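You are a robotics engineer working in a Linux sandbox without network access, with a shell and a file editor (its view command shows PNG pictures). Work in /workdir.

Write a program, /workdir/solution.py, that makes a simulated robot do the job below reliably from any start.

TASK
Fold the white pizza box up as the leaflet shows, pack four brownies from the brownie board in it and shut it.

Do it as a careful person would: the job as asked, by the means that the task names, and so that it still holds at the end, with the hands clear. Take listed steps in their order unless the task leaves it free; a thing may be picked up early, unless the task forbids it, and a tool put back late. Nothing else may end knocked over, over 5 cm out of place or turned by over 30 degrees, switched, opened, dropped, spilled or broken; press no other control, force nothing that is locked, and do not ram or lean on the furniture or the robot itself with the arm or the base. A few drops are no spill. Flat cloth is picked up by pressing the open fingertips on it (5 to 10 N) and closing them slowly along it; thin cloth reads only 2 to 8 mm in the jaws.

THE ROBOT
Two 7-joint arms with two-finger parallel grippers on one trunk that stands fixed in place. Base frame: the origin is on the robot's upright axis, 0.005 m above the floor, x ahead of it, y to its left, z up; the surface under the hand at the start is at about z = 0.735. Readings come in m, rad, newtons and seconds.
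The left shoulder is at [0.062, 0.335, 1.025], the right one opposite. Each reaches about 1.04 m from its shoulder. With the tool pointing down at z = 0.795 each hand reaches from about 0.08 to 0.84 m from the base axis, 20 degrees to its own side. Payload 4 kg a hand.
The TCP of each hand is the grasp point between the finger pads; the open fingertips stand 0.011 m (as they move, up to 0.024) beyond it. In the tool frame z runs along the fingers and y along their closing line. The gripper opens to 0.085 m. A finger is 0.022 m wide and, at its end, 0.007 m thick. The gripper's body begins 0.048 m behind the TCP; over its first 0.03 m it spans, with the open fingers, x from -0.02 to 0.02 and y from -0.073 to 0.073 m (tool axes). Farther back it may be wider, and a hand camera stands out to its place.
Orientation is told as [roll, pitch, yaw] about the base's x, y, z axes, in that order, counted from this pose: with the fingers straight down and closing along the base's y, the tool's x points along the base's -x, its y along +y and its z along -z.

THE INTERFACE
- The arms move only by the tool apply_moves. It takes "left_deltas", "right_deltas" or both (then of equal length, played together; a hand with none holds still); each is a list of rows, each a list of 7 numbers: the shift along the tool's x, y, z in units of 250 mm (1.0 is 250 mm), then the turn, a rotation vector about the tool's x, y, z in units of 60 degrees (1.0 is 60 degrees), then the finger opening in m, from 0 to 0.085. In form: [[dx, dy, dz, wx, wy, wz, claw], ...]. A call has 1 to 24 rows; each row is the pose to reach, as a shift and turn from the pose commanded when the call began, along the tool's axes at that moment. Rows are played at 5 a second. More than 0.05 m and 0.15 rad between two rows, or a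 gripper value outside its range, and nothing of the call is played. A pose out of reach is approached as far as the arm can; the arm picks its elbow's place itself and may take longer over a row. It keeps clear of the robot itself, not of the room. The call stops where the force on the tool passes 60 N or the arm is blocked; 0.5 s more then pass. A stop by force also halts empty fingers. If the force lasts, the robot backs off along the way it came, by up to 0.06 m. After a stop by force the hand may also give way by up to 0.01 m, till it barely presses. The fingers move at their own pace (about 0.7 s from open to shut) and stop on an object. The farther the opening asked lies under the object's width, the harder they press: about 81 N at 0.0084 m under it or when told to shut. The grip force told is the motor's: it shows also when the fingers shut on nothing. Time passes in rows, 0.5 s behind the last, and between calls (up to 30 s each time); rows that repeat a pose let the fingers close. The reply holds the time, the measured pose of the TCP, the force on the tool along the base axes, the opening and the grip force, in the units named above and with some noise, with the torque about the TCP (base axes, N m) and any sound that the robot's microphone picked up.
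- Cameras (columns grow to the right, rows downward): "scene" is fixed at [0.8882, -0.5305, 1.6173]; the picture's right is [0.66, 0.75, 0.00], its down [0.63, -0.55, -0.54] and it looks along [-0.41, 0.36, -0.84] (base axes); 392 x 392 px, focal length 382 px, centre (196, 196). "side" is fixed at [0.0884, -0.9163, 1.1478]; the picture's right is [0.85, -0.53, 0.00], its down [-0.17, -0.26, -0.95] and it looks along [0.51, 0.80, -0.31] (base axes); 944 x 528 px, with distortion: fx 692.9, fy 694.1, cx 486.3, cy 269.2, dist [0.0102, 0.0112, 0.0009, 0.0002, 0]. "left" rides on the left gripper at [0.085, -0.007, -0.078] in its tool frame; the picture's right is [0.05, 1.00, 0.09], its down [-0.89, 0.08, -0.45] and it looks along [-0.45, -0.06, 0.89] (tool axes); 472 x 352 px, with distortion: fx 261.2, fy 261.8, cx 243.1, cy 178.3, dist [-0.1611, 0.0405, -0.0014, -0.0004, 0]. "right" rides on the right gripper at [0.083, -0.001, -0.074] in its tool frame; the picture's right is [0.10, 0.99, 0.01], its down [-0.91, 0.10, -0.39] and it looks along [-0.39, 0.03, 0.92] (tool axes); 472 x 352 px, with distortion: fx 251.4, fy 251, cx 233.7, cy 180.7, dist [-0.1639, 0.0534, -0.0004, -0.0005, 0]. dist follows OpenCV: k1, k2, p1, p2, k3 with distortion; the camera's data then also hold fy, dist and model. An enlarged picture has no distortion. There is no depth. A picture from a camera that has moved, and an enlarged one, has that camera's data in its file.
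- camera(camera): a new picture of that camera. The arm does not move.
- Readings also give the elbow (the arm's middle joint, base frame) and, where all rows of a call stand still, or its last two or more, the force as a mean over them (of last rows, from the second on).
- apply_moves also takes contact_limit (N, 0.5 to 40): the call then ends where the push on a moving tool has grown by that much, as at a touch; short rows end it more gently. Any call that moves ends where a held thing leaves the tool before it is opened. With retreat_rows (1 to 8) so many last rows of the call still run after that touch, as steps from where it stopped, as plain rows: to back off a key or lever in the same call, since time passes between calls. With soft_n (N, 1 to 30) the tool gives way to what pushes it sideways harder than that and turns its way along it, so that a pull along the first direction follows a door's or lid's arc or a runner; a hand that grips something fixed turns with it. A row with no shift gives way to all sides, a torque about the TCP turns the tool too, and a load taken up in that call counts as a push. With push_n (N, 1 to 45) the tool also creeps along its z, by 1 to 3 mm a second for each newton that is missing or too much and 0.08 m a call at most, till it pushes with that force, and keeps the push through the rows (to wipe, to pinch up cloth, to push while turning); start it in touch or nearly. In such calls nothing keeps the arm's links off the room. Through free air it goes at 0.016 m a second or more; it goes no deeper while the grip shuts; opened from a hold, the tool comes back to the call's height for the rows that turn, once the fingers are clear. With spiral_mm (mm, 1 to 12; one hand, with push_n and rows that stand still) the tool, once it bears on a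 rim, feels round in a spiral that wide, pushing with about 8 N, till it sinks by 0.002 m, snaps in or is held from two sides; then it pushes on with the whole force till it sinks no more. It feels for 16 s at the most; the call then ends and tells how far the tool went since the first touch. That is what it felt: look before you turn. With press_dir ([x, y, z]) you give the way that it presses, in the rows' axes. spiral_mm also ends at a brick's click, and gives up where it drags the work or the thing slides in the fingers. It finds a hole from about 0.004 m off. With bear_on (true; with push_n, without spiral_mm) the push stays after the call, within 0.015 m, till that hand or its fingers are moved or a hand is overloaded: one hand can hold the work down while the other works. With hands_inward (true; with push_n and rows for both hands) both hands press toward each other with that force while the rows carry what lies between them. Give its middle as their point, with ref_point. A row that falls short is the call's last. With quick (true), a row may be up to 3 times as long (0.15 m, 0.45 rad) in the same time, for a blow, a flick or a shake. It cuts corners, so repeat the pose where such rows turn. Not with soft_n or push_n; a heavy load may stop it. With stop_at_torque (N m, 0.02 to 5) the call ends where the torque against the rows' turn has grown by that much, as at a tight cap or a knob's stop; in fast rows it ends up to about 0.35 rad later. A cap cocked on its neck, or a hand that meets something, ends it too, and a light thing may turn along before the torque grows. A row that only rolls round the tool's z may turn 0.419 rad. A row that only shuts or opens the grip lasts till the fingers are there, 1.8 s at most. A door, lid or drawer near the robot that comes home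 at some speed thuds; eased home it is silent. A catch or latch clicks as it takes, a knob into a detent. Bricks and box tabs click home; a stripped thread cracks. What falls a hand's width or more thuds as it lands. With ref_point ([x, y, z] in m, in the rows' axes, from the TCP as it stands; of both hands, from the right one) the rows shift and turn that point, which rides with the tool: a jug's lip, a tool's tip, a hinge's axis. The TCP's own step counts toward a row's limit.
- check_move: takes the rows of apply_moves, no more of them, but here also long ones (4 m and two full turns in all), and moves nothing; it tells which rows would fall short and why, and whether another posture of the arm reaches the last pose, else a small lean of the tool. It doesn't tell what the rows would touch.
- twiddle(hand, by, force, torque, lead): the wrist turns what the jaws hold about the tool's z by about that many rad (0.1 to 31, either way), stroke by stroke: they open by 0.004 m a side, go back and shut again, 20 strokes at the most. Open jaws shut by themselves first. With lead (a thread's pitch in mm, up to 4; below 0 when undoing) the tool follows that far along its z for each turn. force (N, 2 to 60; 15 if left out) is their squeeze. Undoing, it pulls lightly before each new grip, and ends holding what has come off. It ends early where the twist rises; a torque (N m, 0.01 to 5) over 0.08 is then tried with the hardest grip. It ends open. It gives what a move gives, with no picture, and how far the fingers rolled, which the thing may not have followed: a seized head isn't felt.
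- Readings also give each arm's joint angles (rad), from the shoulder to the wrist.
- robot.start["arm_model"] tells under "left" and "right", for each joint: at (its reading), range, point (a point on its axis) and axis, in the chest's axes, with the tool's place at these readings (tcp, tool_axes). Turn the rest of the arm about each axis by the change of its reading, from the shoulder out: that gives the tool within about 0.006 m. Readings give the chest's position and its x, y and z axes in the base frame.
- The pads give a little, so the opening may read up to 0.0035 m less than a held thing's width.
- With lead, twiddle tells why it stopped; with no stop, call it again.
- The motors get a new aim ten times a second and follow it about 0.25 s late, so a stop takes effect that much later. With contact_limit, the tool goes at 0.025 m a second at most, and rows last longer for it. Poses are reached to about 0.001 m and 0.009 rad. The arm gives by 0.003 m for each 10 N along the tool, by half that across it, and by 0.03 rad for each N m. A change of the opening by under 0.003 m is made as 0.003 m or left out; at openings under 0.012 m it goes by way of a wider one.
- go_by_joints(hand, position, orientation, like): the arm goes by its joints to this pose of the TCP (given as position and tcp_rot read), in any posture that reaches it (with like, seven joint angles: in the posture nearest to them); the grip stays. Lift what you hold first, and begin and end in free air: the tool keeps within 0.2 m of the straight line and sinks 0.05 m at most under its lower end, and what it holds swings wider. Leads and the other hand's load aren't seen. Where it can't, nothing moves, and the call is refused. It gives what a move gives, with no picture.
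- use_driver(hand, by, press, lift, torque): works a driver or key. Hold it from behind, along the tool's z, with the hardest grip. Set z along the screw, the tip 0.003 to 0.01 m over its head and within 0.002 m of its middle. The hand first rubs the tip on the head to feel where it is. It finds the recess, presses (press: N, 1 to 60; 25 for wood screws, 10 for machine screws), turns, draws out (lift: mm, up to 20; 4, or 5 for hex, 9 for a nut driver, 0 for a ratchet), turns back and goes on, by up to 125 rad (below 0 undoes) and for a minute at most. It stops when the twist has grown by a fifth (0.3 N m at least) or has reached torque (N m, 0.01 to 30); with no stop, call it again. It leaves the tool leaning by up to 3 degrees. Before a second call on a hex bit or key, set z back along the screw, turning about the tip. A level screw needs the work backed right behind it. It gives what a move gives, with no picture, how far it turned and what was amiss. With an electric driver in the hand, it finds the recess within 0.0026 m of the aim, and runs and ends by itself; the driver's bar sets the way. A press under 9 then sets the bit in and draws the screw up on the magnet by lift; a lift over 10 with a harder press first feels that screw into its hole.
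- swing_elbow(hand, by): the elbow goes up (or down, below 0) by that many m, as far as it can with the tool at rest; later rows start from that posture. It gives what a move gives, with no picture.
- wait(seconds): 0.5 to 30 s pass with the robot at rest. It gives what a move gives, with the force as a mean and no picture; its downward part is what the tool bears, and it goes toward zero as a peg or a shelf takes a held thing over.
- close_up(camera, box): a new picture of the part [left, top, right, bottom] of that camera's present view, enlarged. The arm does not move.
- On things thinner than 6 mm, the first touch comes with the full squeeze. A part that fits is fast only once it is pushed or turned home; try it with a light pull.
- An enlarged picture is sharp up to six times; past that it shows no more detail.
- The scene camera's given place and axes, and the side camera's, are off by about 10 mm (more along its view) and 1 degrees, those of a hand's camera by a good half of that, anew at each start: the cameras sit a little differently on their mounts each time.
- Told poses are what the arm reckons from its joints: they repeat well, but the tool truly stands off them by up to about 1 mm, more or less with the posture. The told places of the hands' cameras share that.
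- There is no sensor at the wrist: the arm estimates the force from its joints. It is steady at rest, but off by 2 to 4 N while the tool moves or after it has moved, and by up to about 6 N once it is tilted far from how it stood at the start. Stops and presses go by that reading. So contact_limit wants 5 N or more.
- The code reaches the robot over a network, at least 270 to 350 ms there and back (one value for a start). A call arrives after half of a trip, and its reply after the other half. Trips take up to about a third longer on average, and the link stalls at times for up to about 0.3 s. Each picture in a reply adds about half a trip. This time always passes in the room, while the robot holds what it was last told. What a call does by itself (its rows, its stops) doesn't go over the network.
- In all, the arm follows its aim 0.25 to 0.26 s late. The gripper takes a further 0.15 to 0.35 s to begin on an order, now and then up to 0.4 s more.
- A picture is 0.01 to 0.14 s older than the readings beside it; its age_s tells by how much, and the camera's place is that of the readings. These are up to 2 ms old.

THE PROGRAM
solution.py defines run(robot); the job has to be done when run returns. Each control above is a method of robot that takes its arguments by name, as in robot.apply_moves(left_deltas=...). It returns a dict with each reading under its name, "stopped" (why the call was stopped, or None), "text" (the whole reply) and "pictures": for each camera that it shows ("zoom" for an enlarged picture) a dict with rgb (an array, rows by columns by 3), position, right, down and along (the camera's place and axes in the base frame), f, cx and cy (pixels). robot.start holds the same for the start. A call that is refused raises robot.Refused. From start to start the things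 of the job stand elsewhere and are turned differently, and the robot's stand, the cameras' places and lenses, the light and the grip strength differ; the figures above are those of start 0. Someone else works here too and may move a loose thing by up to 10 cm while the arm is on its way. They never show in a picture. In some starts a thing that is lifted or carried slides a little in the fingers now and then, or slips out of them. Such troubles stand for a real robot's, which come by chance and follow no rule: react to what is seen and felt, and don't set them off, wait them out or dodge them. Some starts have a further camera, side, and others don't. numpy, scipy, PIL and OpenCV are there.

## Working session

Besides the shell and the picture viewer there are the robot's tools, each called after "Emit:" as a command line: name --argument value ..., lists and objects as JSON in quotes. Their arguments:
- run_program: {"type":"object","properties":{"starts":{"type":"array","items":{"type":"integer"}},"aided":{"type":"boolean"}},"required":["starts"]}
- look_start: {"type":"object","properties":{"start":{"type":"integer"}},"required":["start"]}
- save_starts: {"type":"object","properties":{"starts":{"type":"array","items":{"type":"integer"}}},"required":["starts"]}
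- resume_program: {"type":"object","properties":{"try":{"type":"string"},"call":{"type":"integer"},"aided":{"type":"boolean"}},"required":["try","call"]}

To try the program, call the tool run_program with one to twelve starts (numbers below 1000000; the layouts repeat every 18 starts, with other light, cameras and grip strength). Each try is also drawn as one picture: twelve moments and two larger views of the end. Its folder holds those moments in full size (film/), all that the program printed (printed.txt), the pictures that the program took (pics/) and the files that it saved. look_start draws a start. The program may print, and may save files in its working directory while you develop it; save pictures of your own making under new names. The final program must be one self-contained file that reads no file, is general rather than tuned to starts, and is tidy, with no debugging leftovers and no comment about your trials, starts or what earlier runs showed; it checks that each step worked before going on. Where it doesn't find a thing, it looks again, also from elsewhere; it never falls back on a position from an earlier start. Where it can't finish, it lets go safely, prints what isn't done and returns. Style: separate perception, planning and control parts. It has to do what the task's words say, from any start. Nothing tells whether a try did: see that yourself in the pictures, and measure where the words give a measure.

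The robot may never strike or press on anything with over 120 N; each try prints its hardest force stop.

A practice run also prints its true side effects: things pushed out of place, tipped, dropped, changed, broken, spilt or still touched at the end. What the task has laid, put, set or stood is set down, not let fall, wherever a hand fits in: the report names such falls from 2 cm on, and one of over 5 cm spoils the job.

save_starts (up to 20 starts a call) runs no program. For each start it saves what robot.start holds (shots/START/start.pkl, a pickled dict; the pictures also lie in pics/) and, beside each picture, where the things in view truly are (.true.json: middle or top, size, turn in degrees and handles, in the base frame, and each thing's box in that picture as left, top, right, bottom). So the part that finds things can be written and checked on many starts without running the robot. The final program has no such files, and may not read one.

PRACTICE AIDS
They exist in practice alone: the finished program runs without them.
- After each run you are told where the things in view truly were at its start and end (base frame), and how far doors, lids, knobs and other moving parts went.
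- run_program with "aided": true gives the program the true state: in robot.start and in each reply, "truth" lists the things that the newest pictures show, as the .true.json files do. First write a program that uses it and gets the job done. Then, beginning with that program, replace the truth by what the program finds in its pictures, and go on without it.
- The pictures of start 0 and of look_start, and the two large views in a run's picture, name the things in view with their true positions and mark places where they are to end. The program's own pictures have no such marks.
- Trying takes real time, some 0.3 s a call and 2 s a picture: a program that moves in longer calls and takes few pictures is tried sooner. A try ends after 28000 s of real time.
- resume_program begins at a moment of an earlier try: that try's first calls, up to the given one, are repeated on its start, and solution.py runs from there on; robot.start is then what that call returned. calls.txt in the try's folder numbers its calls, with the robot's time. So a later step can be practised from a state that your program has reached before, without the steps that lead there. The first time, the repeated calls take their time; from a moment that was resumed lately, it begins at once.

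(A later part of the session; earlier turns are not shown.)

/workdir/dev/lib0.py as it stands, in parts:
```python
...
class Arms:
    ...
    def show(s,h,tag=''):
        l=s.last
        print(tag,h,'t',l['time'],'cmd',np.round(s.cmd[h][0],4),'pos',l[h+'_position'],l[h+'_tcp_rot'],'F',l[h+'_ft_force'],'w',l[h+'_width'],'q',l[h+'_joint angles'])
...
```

View /workdir/pics/m.png

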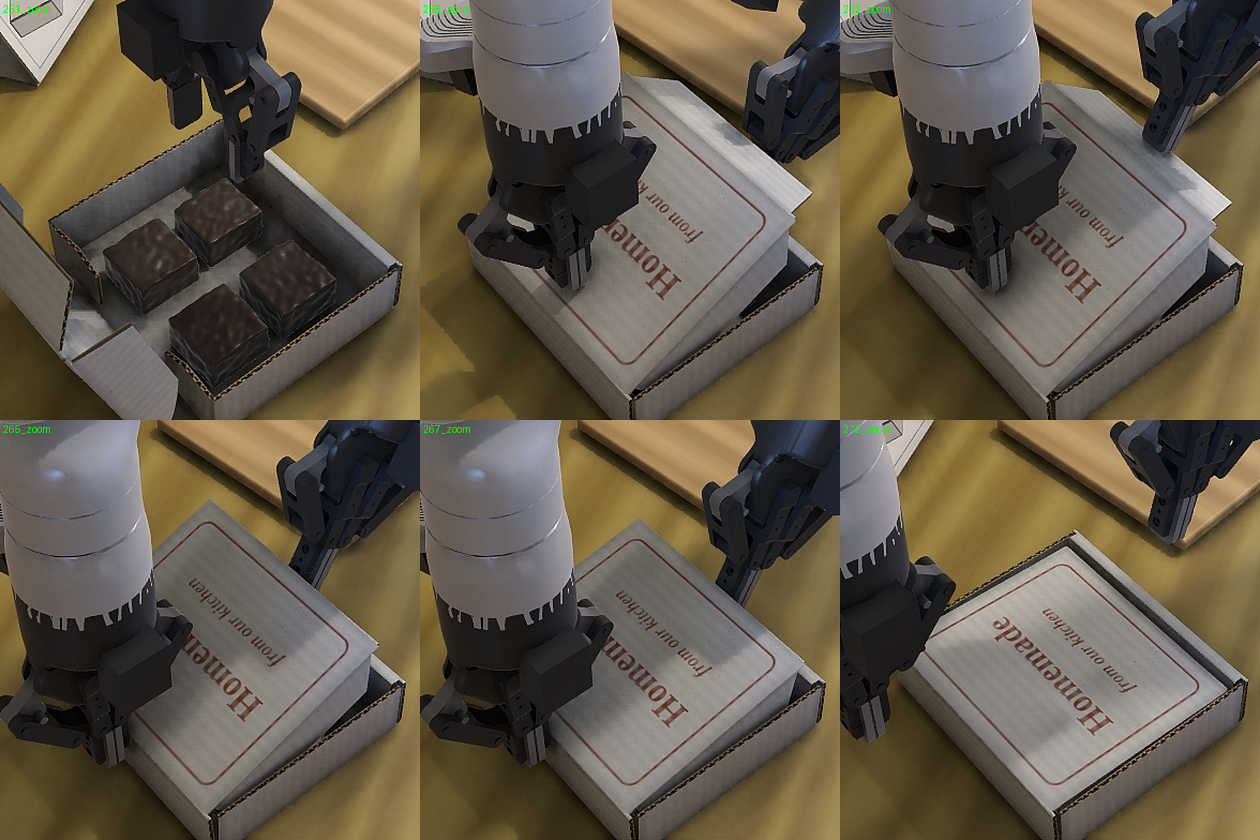

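```bash
cd /workdir; python3 - <<'E'
import pickle,numpy as np
d=pickle.load(open('shots/2/start.pkl','rb'))
print(d.keys())
for k,p in d['pictures'].items(): print(k,{a:(b if a!='rgb' else (b.shape,b.dtype)) for a,b in p.items()})
for h in ('left','right'):
    m=d['arm_model'][h]; print(h,m)
E
grep -n "front2\|front1\|front3\|hold(" runs/027_start2/solution.py | tail -8; awk '/^def front2/{buf=""} {buf=buf"\n"$0} END{print buf}' runs/027_start2/solution.py | head -40; tail -12 runs/031_start2/solution.py; tail -8 runs/025_start2/solution.py;  tail -10 runs/034_start2/solution.py; tail -10 runs/037_start2/solution.py
```

```text
dict_keys(['stopped', 'text', 'time', 'left_position', 'left_tcp_rot', 'left_ft_force', 'left_wrist_torque', 'left_width', 'left_grip_force', 'left_joint angles', 'left_elbow', 'right_position', 'right_tcp_rot', 'right_ft_force', 'right_wrist_torque', 'right_width', 'right_grip_force', 'right_joint angles', 'right_elbow', 'chest position', 'chest axes', 'pictures', 'arm_model'])
scene {'position': array([0.2325, 0.6381, 1.4222]), 'right': array([-0.9397, -0.342 ,  0.    ]), 'down': array([-0.2379,  0.6537, -0.7184]), 'along': array([ 0.2457, -0.675 , -0.6957]), 'f': 385.1, 'cx': 196.0, 'cy': 196.0, 'age_s': 0.07, 'rgb': ((392, 392, 3), dtype('uint8'))}
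right {'position': array([ 0.4335, -0.1851,  1.0772]), 'right': array([-0.0063,  0.9995,  0.0319]), 'down': array([ 0.8922, -0.0088,  0.4516]), 'along': array([ 0.4517,  0.0313, -0.8917]), 'f': 310.1, 'cx': 230.0, 'cy': 182.3, 'fy': 311.2, 'dist': array([-0.1675,  0.0266,  0.0011, -0.0003,  0.    ]), 'model': 'radial', 'age_s': 0.022, 'rgb': ((352, 472, 3), dtype('uint8'))}
left {'position': array([0.441 , 0.1619, 1.0866]), 'right': array([-0.0396,  0.9982,  0.0444]), 'down': array([0.9238, 0.0195, 0.3825]), 'along': array([ 0.3809,  0.0561, -0.923 ]), 'f': 272.6, 'cx': 239.8, 'cy': 174.5, 'fy': 272.9, 'dist': array([-0.1775,  0.0398,  0.0007, -0.0002,  0.    ]), 'model': 'radial', 'age_s': 0.022, 'rgb': ((352, 472, 3), dtype('uint8'))}
side {'position': array([ 0.2148, -0.7371,  1.2185]), 'right': array([ 0.9348, -0.3551,  0.    ]), 'down': array([-0.1393, -0.3666, -0.9199]), 'along': array([ 0.3266,  0.8599, -0.3922]), 'f': 706.8, 'cx': 482.9, 'cy': 264.2, 'fy': 706.3, 'dist': array([-0.0368,  0.0069,  0.0003,  0.001 ,  0.    ]), 'model': 'radial', 'age_s': 0.05, 'rgb': ((528, 944, 3), dtype('uint8'))}
left {'at': [-0.13195, 0.58905, -0.84038, 1.36136, 0.43476, 1.37986, 2.4377], 'range': [[-3.05433, 3.05433], [-2.19911, 2.19911], [-3.05433, 3.05433], [0.03491, 2.53073], [-3.05433, 3.05433], [-2.04204, 2.04204], [-3.05433, 3.05433]], 'point': [[0.06, 0.33, -0.1284], [0.0593, 0.3353, 0.0], [0.1743, 0.357, 0.1749], [0.2869, 0.3677, 0.3525], [0.4395, 0.2304, 0.3156], [0.5186, 0.1629, 0.2955], [0.5185, 0.1628, 0.128]], 'axis': [[0.0, 0.0, -1.0], [-0.1315, 0.9913, 0.0], [0.5508, 0.0731, 0.8314], [0.5262, 0.7428, -0.4139], [0.7483, -0.6357, -0.1897], [0.6474, 0.7621, -0.0004], [-0.0002, -0.0004, -1.0]], 'slides': [False, False, False, False, False, False, False], 'tcp': [0.5184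, 0.1627, -0.014], 'tool_axes': [[-1.0, 0.0003, 0.0002], [0.0003, 1.0, -0.0004], [-0.0002, -0.0004, -1.0]]}
right {'at': [-0.17244, 0.56531, -0.82222, 1.42576, 0.41661, 1.32907, 2.47104], 'range': [[-3.05433, 3.05433], [-2.19911, 2.19911], [-3.05433, 3.05433], [0.03491, 2.53073], [-3.05433, 3.05433], [-2.04204, 2.04204], [-3.05433, 3.05433]], 'point': [[0.06, -0.33, -0.1284], [0.0591, -0.3353, 0.0], [0.169, -0.3609, 0.1777], [0.2769, -0.3753, 0.3578], [0.4323, -0.2445, 0.3106], [0.5128, -0.1805, 0.2853], [0.5129, -0.1803, 0.1179]], 'axis': [[0.0, 0.0, 1.0], [0.1715, 0.9852, 0.0], [-0.5277, 0.0919, -0.8445], [-0.4929, 0.7766, 0.3925], [-0.7609, -0.6035, 0.2386], [-0.6215, 0.7834, -0.0005], [-0.001, -0.0001, 1.0]], 'slides': [False, False, False, False, False, False, False], 'tcp': [0.513, -0.1803, -0.0242], 'tool_axes': [[-1.0, 0.0, -0.001], [0.0, 1.0, 0.0001], [0.001, 0.0001, -1.0]]}
195:    hold(a,B,o,-s*40,0,out,25,out+180,32)
205:def front1(a,B,h,cam,pic=lambda:None):
218:def front1(a,B,h,cam,pic=lambda:None):
232:def front2(a,B,h,cam,pic=lambda:None):
245:def front1(a,B,h,cam,pic=lambda:None):
259:def front2(a,B,h,cam,pic=lambda:None):
276:    front1(a,B,'right',180,pic)
277:    front2(a,B,'right',180,pic)

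def front2(a,B,h,cam,pic=lambda:None):
    F=B.sub(0,-76.5,-90); c=cam+90
    pc=lambda u,z,ln=0:F.pose(u,0,z,c,0,ln,0)
    a.go(**{h:[F.pose(70,0,100,c,50,0,0,0)]+[pc(85,100)]*4+[pc(85,62)]})
    P=[]
    for al,be in [(36,38),(52,48),(68,58),(81,70),(83,86),(85,102)]:
        u,z=chain(al,be,40); P.append((u+5,z))
    P+=[(-46,42)]+[(-14-30*cosd(t)-1.5*sind(t),44.5-30*sind(t),-t/12) for t in (20,40,60,80)]
    for i,p in enumerate(P+[(-14,15,-8),(-9,15,-8),(-4,15,-8)]):
        a.go(7,**{h:[pc(*p)]}); st(a,F,'roll',h)
        if i in (5,8,13): pic()
        if np.linalg.norm(a.force(h))>40: break
    a.go(10,**{h:[pc(-26,18,0),pc(-26,55),pc(20,100)]}); st(a,F,'clear',h)
    pic()
def run(robot):
    a=Arms(robot); B=boxframe(robot.start)
    pic=lambda:zoom_at(robot,'scene',B.P(-30,-70,40),80)
    front1(a,B,'right',180,pic)
    front2(a,B,'right',180,pic)
    pic()
    for g in (26,22,18,14,10,7):
        a.go(5,**{h:[pi(2-g,4.5,g)]*3}); st(a,F,'pinch %d'%a.last[h+'_grip_force'],h)
    pic()
    a.go(5,**{h:[pi(-16,6,26)]*4}); st(a,F,'open',h)
    a.go(**{h:pi(-16,100,26)}); st(a,F,'clear',h)
    pic()
def run(robot):
    a=Arms(robot); B=boxframe(robot.start)
    print(B.o,B.yaw)
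    pic=lambda:zoom_at(robot,'scene',B.P(-30,-70,40),80)
    front3(a,B,'right',180,pic)
        a.go(8,**{h:[po(u-2*sind(al+be),z+2*cosd(al+be))]}); st(a,F,'up',h)
        if al in (55,68,80): pic()
def run(robot):
    a=Arms(robot); B=boxframe(robot.start)
    pic=lambda:zoom_at(robot,'scene',B.P(-30,-70,40),80)
    a.go(left=B.pose(0,45,100,90,0,25,90))
    hold(a,B,'left',-35,30,135,25,135,30)
    front1(a,B,'right',180,pic)
def run(robot):
    a=Arms(robot); B=boxframe(robot.start)
    p,R,g=a.cmd['left']; a.go(left=[(np.array([550,450,900.]),R,0)])
    carry(a,B,Frame([450,170,B.o[2]],-30),'right',180)
    B=boxframe(a.last)
    pic=lambda:zoom_at(robot,'scene',B.P(0,90,110),150)
    hold(a,B,'right',0,-25,180,15,-90,30)
    a.joints('left',B.pose(0,290,100,0,44),[0,.5,0,1.6,0,1,0])
    raise_lid(a,B,'left',pic)
    pic()
    a.go(left=pl(130,100),right=pr(-80,110,15)); st(a,B,'end','right')
    pic()
def run(robot):
    a=Arms(robot); B=boxframe(robot.start)
    pic=lambda:zoom_at(robot,'scene',B.P(0,40,90),150)
    rest=(38.5,72)
    wingb(a,B,'left',1,rest,pic)
    flap(a,B,'left',rest,pic)
    p,R,g=a.cmd['right']; a.go(right=[(p+[0,0,70],R,0)]*3); a.cmd['right']=a.meas('right')
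    shut(a,B,pic)
```

```bash
mkdir -p /workdir/dev/src; cd /workdir; cat > dev/src/0_geometry.py <<'E'
"""Fold the pizza box as the leaflet shows, pack four brownies in it and shut it.

Lengths are in mm and angles in degrees. The box's frame lies on the table under the
middle of its floor, with y toward the lid, x toward the right side wall and z up.
"""
import itertools
import re
from collections import namedtuple

import cv2
import numpy as np
from scipy import ndimage
from scipy.optimize import least_squares
from scipy.spatial.transform import Rotation

# ------------------------------------------------------------------------- geometry

HANDS = ("left", "right")
OTHER = {"left": "right", "right": "left"}
TOOL_DOWN = np.diag([-1.0, 1.0, -1.0])
UP = np.array([0.0, 0.0, 1.0])


def cosd(angle):
    return np.cos(np.radians(angle))


def sind(angle):
    return np.sin(np.radians(angle))


def wrap(angle, period=360):
    return (angle + period / 2) % period - period / 2


def heading(vector):
    return np.degrees(np.arctan2(vector[..., 1], vector[..., 0]))


def turn(axis, angle):
    """Matrix of a turn about the axis "x", "y" or "z"."""
    i, j = {"x": (1, 2), "y": (2, 0), "z": (0, 1)}[axis]
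    matrix = np.eye(3)
    matrix[i, i] = matrix[j, j] = cosd(angle)
    matrix[j, i] = sind(angle)
    matrix[i, j] = -matrix[j, i]
    return matrix


def tip_reach(opening):
    """How far the fingertips stand beyond the TCP at this opening."""
    return np.sqrt(57.15 ** 2 - (opening / 2 - 4.9) ** 2) - 32.5


class Pose(namedtuple("Pose", "tcp axes opening")):
    """Place, axes and finger opening of a hand."""

    @property
    def tips(self):
        return self.tcp + self.axes[:, 2] * tip_reach(self.opening)

    def shifted(self, by):
        return self._replace(tcp=self.tcp + by)

    def opened(self, opening):
        return self._replace(opening=opening)

    def spheres(self, body=True):
        """Middles and radii of spheres that cover the fingers, and the rest of the hand."""
        half, tip = self.opening / 2, tip_reach(self.opening)
        finger = [(half + 5, tip - 8, 14), (half + 8, tip - 28, 16), (half + 20, tip - 52, 24), (48, -66, 27)]
        local = [(0, side * y, z, r) for y, z, r in finger for side in (-1, 1)]
        if body:
            local += [(0, 0, -z, 52) for z in range(95, 330, 45)] + [(85, 0, -78, 32), (55, 0, -140, 48)]
        local = np.array(local, float)
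        return self.tcp + local[:, :3] @ self.axes.T, local[:, 3]


class Frame:
    """An origin and axes in the base frame."""

    def __init__(self, origin=(0, 0, 0), yaw=0.0, axes=None):
        self.origin = np.array(origin, float)
        self.axes = turn("z", yaw) if axes is None else axes

    @property
    def yaw(self):
        return heading(self.axes[:, 0])

    def at(self, points):
        return self.origin + np.asarray(points, float) @ self.axes.T

    def local(self, points):
        return (np.asarray(points, float) - self.origin) @ self.axes

    def sub(self, x, y, z=0.0, yaw=0.0, axes=None):
        return Frame(self.at((x, y, z)), axes=self.axes @ (turn("z", yaw) if axes is None else axes))

    def hand(self, x, y, z, camera, opening=0.0, lean=0.0, toward=0.0, pad=None):
        """Pose with the fingertips at x, y, z and the hand's camera on the heading `camera`.

        The wrist leans by `lean` to the heading `toward`. With `pad`, the point is the
        pad's edge of the finger on that heading instead of the middle between the fingers.
        """
        axes = self.axes @ turn("z", toward) @ turn("y", lean) @ turn("z", camera - toward + 180) @ TOOL_DOWN
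        offset = np.array([0.0, 0.0, tip_reach(opening)])
        if pad is not None:
            offset[1] = np.sign(axes[:, 1] @ self.axes @ (cosd(pad), sind(pad), 0)) * opening / 2
        return Pose(self.at((x, y, z)) - axes @ offset, axes, opening)


def apart(one, other, radius=150):
    """How far two places of one thing differ, with their turn counted at this radius."""
    shift = np.linalg.norm((one.origin - other.origin)[:2])
    return shift + radius * np.radians(abs(wrap(one.yaw - other.yaw)))


class Failure(Exception):
    """A step could not be done."""


# The blank: creases and panels.
CARD = 3.0
SIDE_X, END_Y, EAR_Y, WING_X = 86.5, 76.5, 73.2, 81.7
SIDE, WALL, INNER_WALL, LID, FLAP = 43.5, 43.0, 47.5, 141.8, 35.7
RIM = 45.0

# Cut edges of the blank's right half, from the front to the back.
FRONT_CUT = [(0, -167), (29, -167), (31, -170), (63, -170), (65, -167), (80.5, -167), (84, -130)]
SIDE_CUT = [(90, -129), (117.5, -129), (127.5, -109), (127.5, -75), (130, -74),
            (130, 74), (127.5, 75), (127.5, 104), (117.5, 123.8), (95, 123.8)]
LID_CUT = [(95, 131), (100, 136), (116.7, 164), (116.7, 242), (82.5, 255.5), (82.5, 262.5),
           (77, 262.5), (65, 297), (0, 297)]
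BLANK_OUTLINE = np.array([(x, y, 0) for x, y in FRONT_CUT + SIDE_CUT + LID_CUT], float)
BLANK_OUTLINE = np.vstack([BLANK_OUTLINE, BLANK_OUTLINE[::-1] * (-1, 1, 1)])

E
cat > dev/src/1_perception.py <<'E'

# ----------------------------------------------------------------------- perception

Edges = namedtuple("Edges", "points normals")


def edges(*parts, pitch=5.0):
    """Points along lines given as (corners, height, sides), with normals that point off the card."""
    points, normals = [], []
    for corners, height, sides in parts:
        for a, b in zip(np.array(corners[:-1], float), np.array(corners[1:], float)):
            length = np.linalg.norm(b - a)
            way = (b - a) / length
            for along, side in itertools.product(np.arange(3, length - 2.5, pitch), sides):
                x, y = a + along * way
                points.append((side * x, y, height))
                normals.append((side * way[1], -way[0], 0))
    return Edges(np.array(points), np.array(normals))


BOTH = (-1, 1)
FLAT_BLANK = edges((FRONT_CUT, CARD, BOTH), (SIDE_CUT, CARD, BOTH), (LID_CUT, CARD, BOTH))


def sample(image, pixels):
    """Values of a one-channel image between its pixels."""
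    return ndimage.map_coordinates(image, [pixels[..., 1], pixels[..., 0]], order=1, mode="nearest")


class View:
    """A picture with its camera. `mount` corrects the camera's told place: a shift and a turn."""

    def __init__(self, name, picture, mount, hands):
        self.name, self.mount = name, mount
        self.rgb = np.asarray(picture["rgb"], np.float32)
        self.origin = np.array(picture["position"]) * 1000
        self.axes = np.column_stack([picture[key] for key in ("right", "down", "along")])
        self.focal = np.array([picture["f"], picture.get("fy", picture["f"])])
        self.centre = np.array([picture["cx"], picture["cy"]]) - 0.5
        self.dist = np.array(picture.get("dist", np.zeros(5)), float)
        smooth = cv2.GaussianBlur(self.rgb, (0, 0), 0.7)
        self.blue = smooth[..., 2]
        self.grey = smooth.mean(axis=2)
        self.warmth = np.log((smooth[..., 0] + 6) / (self.blue + 6))
        self.clear = self.unhidden(hands)

    @property
    def eye(self):
        return self.origin + self.axes @ self.mount[:3]

    def camera_axes(self, mount):
        return self.axes @ Rotation.from_rotvec(np.radians(mount[3:])).as_matrix()

    def project(self, points, mount=None):
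        """Pixels of points in the base frame; far off the picture for those it can't show."""
        mount = self.mount if mount is None else mount
        seen = (points - self.origin - self.axes @ mount[:3]) @ self.camera_axes(mount)
        depth = np.maximum(seen[..., 2], 1.0)
        x, y = seen[..., 0] / depth, seen[..., 1] / depth
        k1, k2, p1, p2, k3 = self.dist
        r2 = np.minimum(x * x + y * y, 2.4)
        radial = 1 + r2 * (k1 + r2 * (k2 + r2 * k3))
        skew = 2 * np.clip(p1 * y + p2 * x, -0.01, 0.01)
        bent = np.stack([x * (radial + skew) + p2 * r2, y * (radial + skew) + p1 * r2], axis=-1)
        return bent * self.focal + self.centre

    def rays(self, pixels):
        """Unit vectors in the base frame through these pixels."""
        bent = (np.asarray(pixels, float).reshape(-1, 1, 2) - self.centre) / self.focal
        flat = cv2.undistortPoints(bent, np.eye(3), self.dist).reshape(-1, 2)
        rays = np.column_stack([flat, np.ones(len(flat))]) @ self.camera_axes(self.mount).T
        return rays / np.linalg.norm(rays, axis=1, keepdims=True)

    def on_level(self, pixels, height):
        rays = self.rays(pixels)
        return self.eye + rays * ((height - self.eye[2]) / np.minimum(rays[:, 2:], -0.05))

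    def unhidden(self, hands, step=4):
        """Mask of the pixels that no hand covers."""
        rows, columns = self.grey.shape
        grid = np.stack(np.meshgrid(np.arange(step / 2, columns, step), np.arange(step / 2, rows, step)), axis=-1)
        rays = self.rays(grid)
        clear = np.ones(len(rays), bool)
        for hand, pose in hands.items():
            middles, radii = pose.spheres(body=hand != self.name)
            offsets = middles - self.eye
            along = rays @ offsets.T
            clear &= ~((along > 0) & ((offsets ** 2).sum(axis=1) - along ** 2 < radii ** 2)).any(axis=1)
        coarse = clear.reshape(grid.shape[:2]).astype(np.float32)
        return cv2.resize(coarse, (columns, rows), interpolation=cv2.INTER_NEAREST)

    def shows(self, pixels):
        rows, columns = self.grey.shape
        within = (pixels >= 1).all(axis=-1) & (pixels < (columns - 2, rows - 2)).all(axis=-1)
        return within & (sample(self.clear, pixels) > 0.5)


class Chart:
    """A level grid of cells, on which pictures are laid out as seen from straight above."""

    def __init__(self, low, high, height, cell):
        self.low, self.height, self.cell = np.array(low[:2], float), height, cell
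        x, y = np.meshgrid(np.arange(low[0], high[0], cell), np.arange(low[1], high[1], cell))
        self.points = np.stack([x, y, np.full(x.shape, float(height))], axis=-1)

    def cells(self, points):
        return (points[..., :2] - self.low) / self.cell

    def read(self, view, image):
        """The image's values on the chart, and where the view shows it."""
        pixels = view.project(self.points)
        return sample(image, pixels), view.shows(pixels)

    def paleness(self, view):
        """From -1 on wood to 1 on things as colourless as the card; 0 where nothing is seen."""
        warmth, shown = self.read(view, view.warmth)
        if shown.sum() < 100:
            return np.zeros(shown.shape, np.float32)
        pale, wood = np.percentile(warmth[shown], (8, 85))
        step = np.clip((wood - pale) / 2, 0.08, 0.25)
        return (np.clip((pale + step - warmth) / (0.5 * step), -1, 1) * shown).astype(np.float32)


def search_shape(views, shape, low, high, table, yaws, cell=4.0, gap=7.0):
    """Rough place of card with these edges, its origin within low..high, and how well it matches."""
    reach = int(np.ceil((np.linalg.norm(shape.points[:, :2], axis=1).max() + gap) / cell)) + 1
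    levels = []
    for level in np.unique(shape.points[:, 2]):
        chart = Chart(np.array(low) - reach * cell, np.array(high) + reach * cell, table + level, cell)
        pale = np.clip(sum(chart.paleness(view) for view in views), -1, 1)
        levels.append((shape.points[:, 2] == level, cv2.GaussianBlur(pale, (0, 0), 0.8)))
    best = (-np.inf, None)
    for yaw in yaws:
        score = 0
        for chosen, pale in levels:
            stencil = np.zeros((2 * reach + 1, 2 * reach + 1), np.float32)
            for side in (1, -1):
                spots = (shape.points[chosen] - side * gap * shape.normals[chosen]) @ turn("z", yaw).T
                column, row = (np.round(spots[:, :2] / cell).astype(int) + reach).T
                np.add.at(stencil, (row, column), side / (2 * len(shape.points)))
            score = score + cv2.matchTemplate(pale, stencil, cv2.TM_CCORR)
        row, column = np.unravel_index(score.argmax(), score.shape)
        if score[row, column] > best[0]:
            best = (score[row, column], Frame((low[0] + column * cell, low[1] + row * cell, table), yaw))
    return best[1], best[0]


Sighting = namedtuple("Sighting", "view points pixels normals scale looked")


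def sight_edges(view, shape, place, leeway):
    """Where the picture shows the card ending, within `leeway` of each expected edge point."""
    pixels = view.project(place.at(shape.points))
    tangents = view.project(place.at(shape.points + np.cross(UP, shape.normals))) - pixels
    normals = tangents[:, ::-1] * (1, -1) / (np.linalg.norm(tangents, axis=1, keepdims=True) + 1e-9)
    scale = ((view.project(place.at(shape.points + shape.normals)) - pixels) * normals).sum(axis=1)
    normals, scale = normals * np.sign(scale)[:, None], np.abs(scale)
    span = np.clip(leeway * scale, 2, 30)
    ends = (span + 3)[:, None] * normals
    usable = view.shows(pixels - ends) & view.shows(pixels + ends) & (scale > 0.15)
    points, pixels, normals, scale, span = (v[usable] for v in (shape.points, pixels, normals, scale, span))

    steps = np.arange(-36, 36.1, 0.5)
    lines = pixels[:, None] + steps[None, :, None] * normals[:, None]
    beside = normals[:, None, ::-1] * (1, -1)
    blue, warmth = (np.mean([sample(image, lines + k * beside) for k in (-1.5, 0, 1.5)], axis=0)
                    for image in (view.blue, view.warmth))
    drop = np.roll(blue, 1, axis=1) - np.roll(blue, -1, axis=1)
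    warming = np.roll(warmth, -7, axis=1) - np.roll(warmth, 5, axis=1)
    merit = drop * np.clip(warming / 0.15, 0, 1) * (np.abs(steps) <= span[:, None])
    merit *= (drop >= np.roll(drop, 1, axis=1)) & (drop > np.roll(drop, -1, axis=1))
    line, best = np.arange(len(points)), merit.argmax(axis=1)
    before, peak, after = (drop[line, best + k] for k in (-1, 0, 1))
    offset = steps[best] + 0.25 * (after - before) / np.maximum(2 * peak - before - after, 1e-6)
    found = merit[line, best] > 0.04 * blue[line, best]
    return Sighting(view, points[found], (pixels + offset[:, None] * normals)[found], normals[found],
                    scale[found], len(points))


def misfit(sighting, place, mount=None):
    """Distances in pixels between the sighted edges and those of card at this place."""
    expected = sighting.view.project(place.at(sighting.points), mount)
    return ((sighting.pixels - expected) * sighting.normals).sum(axis=1)


MOUNT_DOUBT = np.array([6, 6, 9, 0.7, 0.7, 0.7])


def fit_shape(views, shape, place, leeways=(8, 4, 2.5), table_doubt=0.01, calibrate=False):
    """Exact place of card with these edges, and the share of the edges in view that agree.

    The table's height may give by about `table_doubt`. With `calibrate`, the cameras'
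    mounts are fitted too and are corrected in place.
    """
    mounts = {view.name: view.mount for view in views} if calibrate else {}
    table = place.origin[2]

    def unpack(values):
        return Frame(values[:3], values[3]), dict(zip(mounts, values[4:].reshape(-1, 6)))

    def errors(values):
        frame, tried = unpack(values)
        off = np.concatenate([misfit(s, frame, tried.get(s.view.name)) for s in sightings])
        off = np.sign(off) * slack * np.sqrt(np.log1p((off / slack) ** 2))
        return np.concatenate([off, [(values[2] - table) / table_doubt], (values[:4] - start[:4]) / 30]
                              + [mount / MOUNT_DOUBT for mount in tried.values()])

    for leeway in leeways:
        sightings = [sight_edges(view, shape, place, leeway) for view in views]
        slack = leeway / 4
        start = np.concatenate([place.origin, [place.yaw], *mounts.values()])
        place, fitted = unpack(least_squares(errors, start, x_scale="jac", max_nfev=25).x)
        for name, mount in fitted.items():
            mounts[name][:] = mount
    agreeing = sum((np.abs(misfit(s, place)) < np.maximum(1.0, 1.5 * s.scale)).sum() for s in sightings)
    return place, agreeing / max(sum(s.looked for s in sightings), 25)

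E
cat > dev/t_blank.py <<'E'
import pickle,glob,json,time,sys
exec(open('dev/src/0_geometry.py').read()+open('dev/src/1_perception.py').read())
np.set_printoptions(suppress=True,precision=1,linewidth=200)
def pose(r,h): return Pose(np.array(r[h+'_position'])*1000,Rotation.from_euler('xyz',r[h+'_tcp_rot']).as_matrix()@TOOL_DOWN,min(85,r[h+'_width']*1000))
ims=[]
for s in range(18):
    d=pickle.load(open(f'shots/{s}/start.pkl','rb'))
    T=None
    for f in glob.glob(f'shots/{s}/pics/*.true.json'):
        t=json.load(open(f)); t=t['things'] if isinstance(t,dict) else t
        for x in t:
            if x['name']=='white pizza box': T=x
    t0=time.time()
    views=[View(n,p,np.zeros(6),{h:pose(d,h) for h in HANDS}) for n,p in d['pictures'].items() if n!='side']
    pl,sc=search_shape(views,FLAT_BLANK,(250,-300),(800,500),740,range(-180,180,3))
    t1=time.time()
    p2,q=fit_shape(views,FLAT_BLANK,pl,(20,12,6,3),10,True)
    print(s,'%.2f'%sc,pl.origin[:2]-np.array(T['centre'][:2])*1000,'%.0f'%wrap(pl.yaw-T['yaw']),'|','%.2f'%q,p2.origin-np.array(T['centre'])*1000+[0,0,1.5],'%.1f'%wrap(p2.yaw-T['yaw']),'%.1f %.1f'%(t1-t0,time.time()-t1))
E
python3 dev/t_blank.py
```

```text
0 0.58 [-3.  2.] 0 | 1.00 [-2.3 -4.   4.8] 0.2 0.2 0.1
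1 0.76 [-6. -4.] 1 | 0.93 [-4.8 -7.2  2.4] 0.3 0.2 0.1
2 0.57 [-3. -2.] -1 | 0.99 [-4.5 -4.3 -2.9] -0.5 0.2 0.2
3 0.51 [4. 3.] 0 | 1.00 [2.6 0.8 2.1] 0.3 0.2 0.1
4 0.51 [2. 1.] 1 | 0.58 [ 1.1 -0.8  3.6] -0.3 0.2 0.3
5 0.37 [7. 1.] 0 | 0.79 [-1.2 -3.9 -1.9] 0.5 0.2 0.2
6 0.50 [10. -4.] 2 | 0.54 [ 0.8 -3.5 -3.4] 0.7 0.2 0.3
7 0.45 [24.  6.] -2 | 1.00 [-0.4  0.5  0.6] 0.4 0.2 0.2
8 0.79 [3. 9.] 1 | 0.96 [-1.2  4.9  3.9] 0.3 0.2 0.1
9 0.44 [  1. -12.] 0 | 1.00 [ 2.5  1.2 -4.1] -0.3 0.2 0.2
10 0.53 [-12.   6.] 0 | 1.00 [ 1.8 -1.2 -0.8] -0.1 0.2 0.2
11 0.40 [ 3. -4.] -2 | 0.97 [ 1.6 -2.9  5. ] -0.3 0.2 0.1
12 0.34 [10. -2.] 4 | 0.99 [-1.7 -1.4 -0.7] -0.0 0.2 0.1
13 0.80 [4. 5.] 1 | 0.97 [ 4.3  4.4 -6. ] 0.1 0.2 0.2
14 0.65 [ 2. -5.] 0 | 1.00 [-1.3 -0.9  2.1] 0.3 0.2 0.2
15 0.57 [-4.  0.] -1 | 0.97 [-2.1 -4.2 -3.9] -0.6 0.2 0.1
16 0.41 [ 3. -2.] 0 | 0.98 [-3.4 -5.2  0.9] -0.5 0.2 0.2
17 0.65 [-4.  9.] 0 | 1.00 [-0.5  2.2 -1.7] 0.1 0.2 0.2
```

```bash
cd /workdir; cat > dev/src/3_control.py <<'E'

# -------------------------------------------------------------------------- control

ELBOW_UP = [0, 0.5, 0, 1.6, 0, 1, 0]


class Arms:
    """Moves the hands through poses in the base frame, and takes pictures."""

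    def __init__(self, robot):
        self.robot, self.reply = robot, robot.start
        self.commanded = {hand: self.pose(hand) for hand in HANDS}
        self.wanted = dict(self.commanded)
        self.mounts = {name: np.zeros(6) for name in ("scene",) + HANDS}
        self.heard = ""

    def pose(self, hand):
        axes = Rotation.from_euler("xyz", self.reply[hand + "_tcp_rot"]).as_matrix() @ TOOL_DOWN
        opening = float(np.clip(self.reply[hand + "_width"] * 1000, 0, 85))
        return Pose(np.array(self.reply[hand + "_position"]) * 1000, axes, opening)

    def force(self, hand):
        return np.array(self.reply[hand + "_ft_force"])

    def grip(self, hand):
        return self.reply[hand + "_grip_force"]

    def look(self, camera):
        picture = self.robot.camera(camera=camera)["pictures"][camera]
        return View(camera, picture, self.mounts[camera], {hand: self.pose(hand) for hand in HANDS})

    def wait(self, seconds):
        self.reply = self.robot.wait(seconds=seconds)

    def rows(self, hand, poses):
        start = self.commanded[hand]
        return [[*((pose.tcp - start.tcp) @ start.axes / 250),
                 *(Rotation.from_matrix(start.axes.T @ pose.axes).as_rotvec() / np.radians(60)),
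                 float(pose.opening) / 1000] for pose in poses]

    def move(self, step=40, touch=None, **ways):
        """Leads the hands through their poses, `step` at most in a row.

        With `touch`, ends at a push of that many newtons and tells whether there was one.
        """
        paths = {hand: divided(self.commanded[hand], way, step) for hand, way in ways.items()}
        options = {"contact_limit": touch} if touch else {}
        for _ in range(max(map(len, paths.values())) + 8):
            for hand in HANDS:
                if hand not in paths and self.wanted[hand] is not self.commanded[hand]:
                    paths[hand] = [self.wanted[hand]]
            paths = {hand: divided(self.commanded[hand], path, 45) for hand, path in paths.items()}
            count = max(map(len, paths.values()))
            paths = {hand: path + path[-1:] * (count - len(path)) for hand, path in paths.items()}
            played = min(count, 24)
            self.reply = self.robot.apply_moves(
                **{hand + "_deltas": self.rows(hand, path[:played]) for hand, path in paths.items()}, **options)
            self.heard += self.reply.get("heard") or ""
            for hand, path in paths.items():
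                self.commanded[hand] = self.wanted[hand] = path[played - 1]

            text = self.reply["text"]
            if self.reply["stopped"] or "commanded pose is now the measured" in text:
                self.commanded = {hand: self.pose(hand).opened(self.wanted[hand].opening) for hand in HANDS}
                if "left the tool" not in text:
                    self.wanted.update({hand: self.commanded[hand] for hand in ways})
                    if touch and self.reply["stopped"]:
                        return True
                    raise Failure("an arm stopped short: %s" % (self.reply["stopped"] or "out of reach"))
                row = re.search(r"stopped in row (\d+)", text)
                played = int(row.group(1)) - 1 if row else played - 1
            if played == count:
                return False
            paths = {hand: path[played:] for hand, path in paths.items()}
        raise Failure("an arm keeps stopping")

    def play(self, hand, strokes):
        for stroke in strokes:
            self.move(stroke.step, **{hand: stroke.poses})
            if stroke.dwell:
                self.wait(stroke.dwell)

    def travel(self, **goals):
        """Through free air, the wrists turning the way round that their joints allow."""
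        self.move(**{hand: free_way(hand, self.commanded[hand], goal) for hand, goal in goals.items()})

    def rise(self, level, *hands):
        """Straight up, till the fingertips are at this level."""
        low = {hand: self.commanded[hand] for hand in hands if self.commanded[hand].tips[2] < level - 1}
        if low:
            self.move(25, **{hand: [pose.shifted(UP * (level - pose.tips[2]))] for hand, pose in low.items()})

    def unwind(self, hand, goal):
        """Goes to a pose in free air with the elbow up and the wrist in the middle of its range."""
        try:
            self.reply = self.robot.go_by_joints(
                hand=hand, position=list(goal.tcp / 1000), like=ELBOW_UP,
                orientation=list(Rotation.from_matrix(goal.axes @ TOOL_DOWN).as_euler("xyz")))
        except self.robot.Refused:
            self.travel(**{hand: goal})
            return
        reached = self.pose(hand) if self.reply["stopped"] else goal
        self.commanded[hand] = self.wanted[hand] = reached.opened(self.wanted[hand].opening)

E
cat > dev/src/2_planning.py <<'E'

# ------------------------------------------------------------------------- planning

Stroke = namedtuple("Stroke", "poses step dwell", defaults=(40, 0))
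SHOULDER = {"left": np.array([60.0, 335.0, 1025.0]), "right": np.array([60.0, -335.0, 1025.0])}
UPPER_ARM, FOREARM, WRIST = 421.0, 314.0, 310.0


def divided(start, poses, step, most_turn=0.14):
    """The way through the poses, cut into rows."""
    rows = []
    for pose in poses:
        rotation = Rotation.from_matrix(start.axes.T @ pose.axes).as_rotvec()
        shift = pose.tcp - start.tcp
        count = int(np.ceil(max(np.linalg.norm(shift) / step, np.linalg.norm(rotation) / most_turn, 0.5) - 1e-6))
        rows += [Pose(start.tcp + shift * k / count,
                      start.axes @ Rotation.from_rotvec(rotation * k / count).as_matrix(), pose.opening)
                 for k in range(1, count)] + [pose]
        start = pose
    return rows


def lean_and_roll(hand, pose):
    """The hand's lean as a rotation vector, and its camera's heading, counted round from the arm's."""
    axis = np.cross(UP, -pose.axes[:, 2])
    lean = axis / max(np.linalg.norm(axis), 1e-9) * np.arccos(np.clip(-pose.axes[2, 2], -1, 1))
    camera = heading(Rotation.from_rotvec(-lean).apply(pose.axes[:, 0]))
    arm = heading(pose.tcp - WRIST * pose.axes[:, 2] - SHOULDER[hand])
    return lean, arm + wrap(camera - arm)


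def free_way(hand, start, goal):
    """Poses on the straight line to the goal, on which the camera never faces its shoulder."""
    (lean0, roll0), (lean1, roll1) = lean_and_roll(hand, start), lean_and_roll(hand, goal)
    count = int(abs(roll1 - roll0) // 60) + 1
    return [Pose(start.tcp + (goal.tcp - start.tcp) * t,
                 Rotation.from_rotvec(lean0 + (lean1 - lean0) * t).as_matrix()
                 @ turn("z", roll0 + (roll1 - roll0) * t + 180) @ TOOL_DOWN, goal.opening)
            for t in np.arange(1, count) / count] + [goal]


def survey_pose(hand):
    return Frame().hand(470, 280 if hand == "left" else -200, 1120, 0, 85, 25, 180)


def rest_pose(hand):
    return Frame().hand(450, 500 if hand == "left" else -300, 1020, 0, 85, 10, 180)

E
cat > dev/dbg.py <<'E'

import pickle
np.set_printoptions(suppress=True,precision=1,linewidth=200)
def things(r):
    t=r.get('truth') or []
    return t['things'] if isinstance(t,dict) else t
SEEN={}
def ang(r):
    o=[]
    for t in things(r):
        k=''.join(w[0] for w in t['name'][16:].split()).upper()
        if 'now' in t and abs(t['now']-SEEN.get(k,0))>=1.5: o.append(k+'=%d'%t['now']); SEEN[k]=t['now']
        if t['name']=='white pizza box':
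            s=' box %d %d y%d t%d'%(round(t['centre'][0]*1000),round(t['centre'][1]*1000),t['yaw'],t['tilt'])
            if SEEN.get('box')!=s: o.insert(0,s); SEEN['box']=s
    return ' '.join(sorted(o))
SHOTS=[]
def _look(self,camera):
    r=self.robot.camera(camera=camera); picture=r['pictures'][camera]
    hands={h:self.pose(h) for h in HANDS}
    import sys
    f=sys._getframe(1); names=[]
    while f and len(names)<5: names.append(f.f_code.co_name); f=f.f_back
    pickle.dump(dict(name=camera,picture=picture,hands={h:tuple(p) for h,p in hands.items()},truth=things(r),mount=self.mounts[camera].copy(),time=self.reply['time'],who=names,box=getattr(JOB[0],'box',None) and (JOB[0].box.origin,JOB[0].box.yaw)),open('v%03d.pkl'%len(SHOTS),'wb'))
    SHOTS.append(1)
    return View(camera,picture,self.mounts[camera],hands)
Arms.look=_look
JOB=[None]
E
cat dev/src/[0-3]*.py dev/dbg.py > solution.py; cat >> solution.py <<'E'
def run(robot):
    a=Arms(robot)
    for h in HANDS: a.unwind(h,survey_pose(h))
    views=[a.look(c) for c in ('left','right','scene')]
    B,sc=search_shape(views,FLAT_BLANK,(250,-300),(800,500),740,range(-180,180,3))
    B,q=fit_shape(views,FLAT_BLANK,B,(20,12,6,3),10,True)
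    print('survey %.2f %.2f'%(sc,q),B.origin,'%.1f'%B.yaw)
    br=np.mean([t['centre'] for t in things(robot.start) if t['name']=='brownie'],0)*1000
    for cam,z in ((0,220),(90,170),(-70,170)):
        a.travel(right=Frame((br[0],br[1],B.origin[2])).hand(0,0,z,cam,85,12,cam+180),left=rest_pose('left')); a.look('right')
    mid=B.at((0,40,0))
    for h in ('right','left'):
        d=(mid-SHOULDER[h])[:2]; n=np.linalg.norm(d); xy=SHOULDER[h][:2]+d*min(1,600/n); az=heading(d)
        for k,(cam,z,ln) in enumerate(((-80,170,0),(0,260,25),(80,170,0))):
            if k==0: a.travel(**{OTHER[h]:rest_pose(OTHER[h])})
            a.travel(**{h:Frame((*xy,B.origin[2])).hand(0,0,z,az+cam,85,ln,az+cam+180)}); views.append(a.look(h))
    B,q=fit_shape(views,FLAT_BLANK,B,(12,6,3),10,True)
    print('calib %.2f'%q,B.origin,'%.1f'%B.yaw)
    spots=B.at([(s*x,y,0) for s in (-1,1) for x,y in ((108,-98),(108,0),(108,98),(60,-146),(99,203),(60,140))])
    pairs=[(min(p[1]-q[1],200)+.3*min(np.linalg.norm(p-q),280)-max(0,np.linalg.norm((p-SHOULDER['left'])[:2])-520)-max(0,np.linalg.norm((q-SHOULDER['right'])[:2])-520),p,q) for p in spots for q in spots if np.linalg.norm(p-q)>200]
    _,p,q=max(pairs,key=lambda t:t[0]); sp={'left':B.local(p),'right':B.local(q)}
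    print(sp)
    def po(F,h,z): 
        to=heading(SHOULDER[h]-B.at(sp[h]))-B.yaw
        return F.hand(sp[h][0],sp[h][1],z+11*sind(12),-B.yaw,0,12,to)
    a.travel(**{h:po(B,h,60) for h in HANDS}); a.move(**{h:[po(B,h,14)] for h in HANDS})
    for h in HANDS: a.look(h)
    f0={h:a.force(h) for h in HANDS}
    a.move(5,**{h:[po(B,h,-4)] for h in HANDS})
    print('touch',[(B.local(a.pose(h).tips)[2]-11*sind(12)-3).round(1) for h in HANDS],[a.force(h)-f0[h] for h in HANDS],ang(a.reply))
    sg=1 if B.yaw<-90 else -1
    Fs=[Frame(B.origin+(0,60*t,0),B.yaw+sg*20*t) for t in np.linspace(0,1,11)[1:]]
    a.move(**{h:[po(F,h,-4) for F in Fs] for h in HANDS})
    print('drag',Fs[-1].origin,Fs[-1].yaw.round(1),[a.force(h)-f0[h] for h in HANDS],ang(a.reply))
    a.rise(B.origin[2]+120,*HANDS); print(ang(a.reply))
    for h in HANDS: a.look(h)
E
```

```text
(no output)
```

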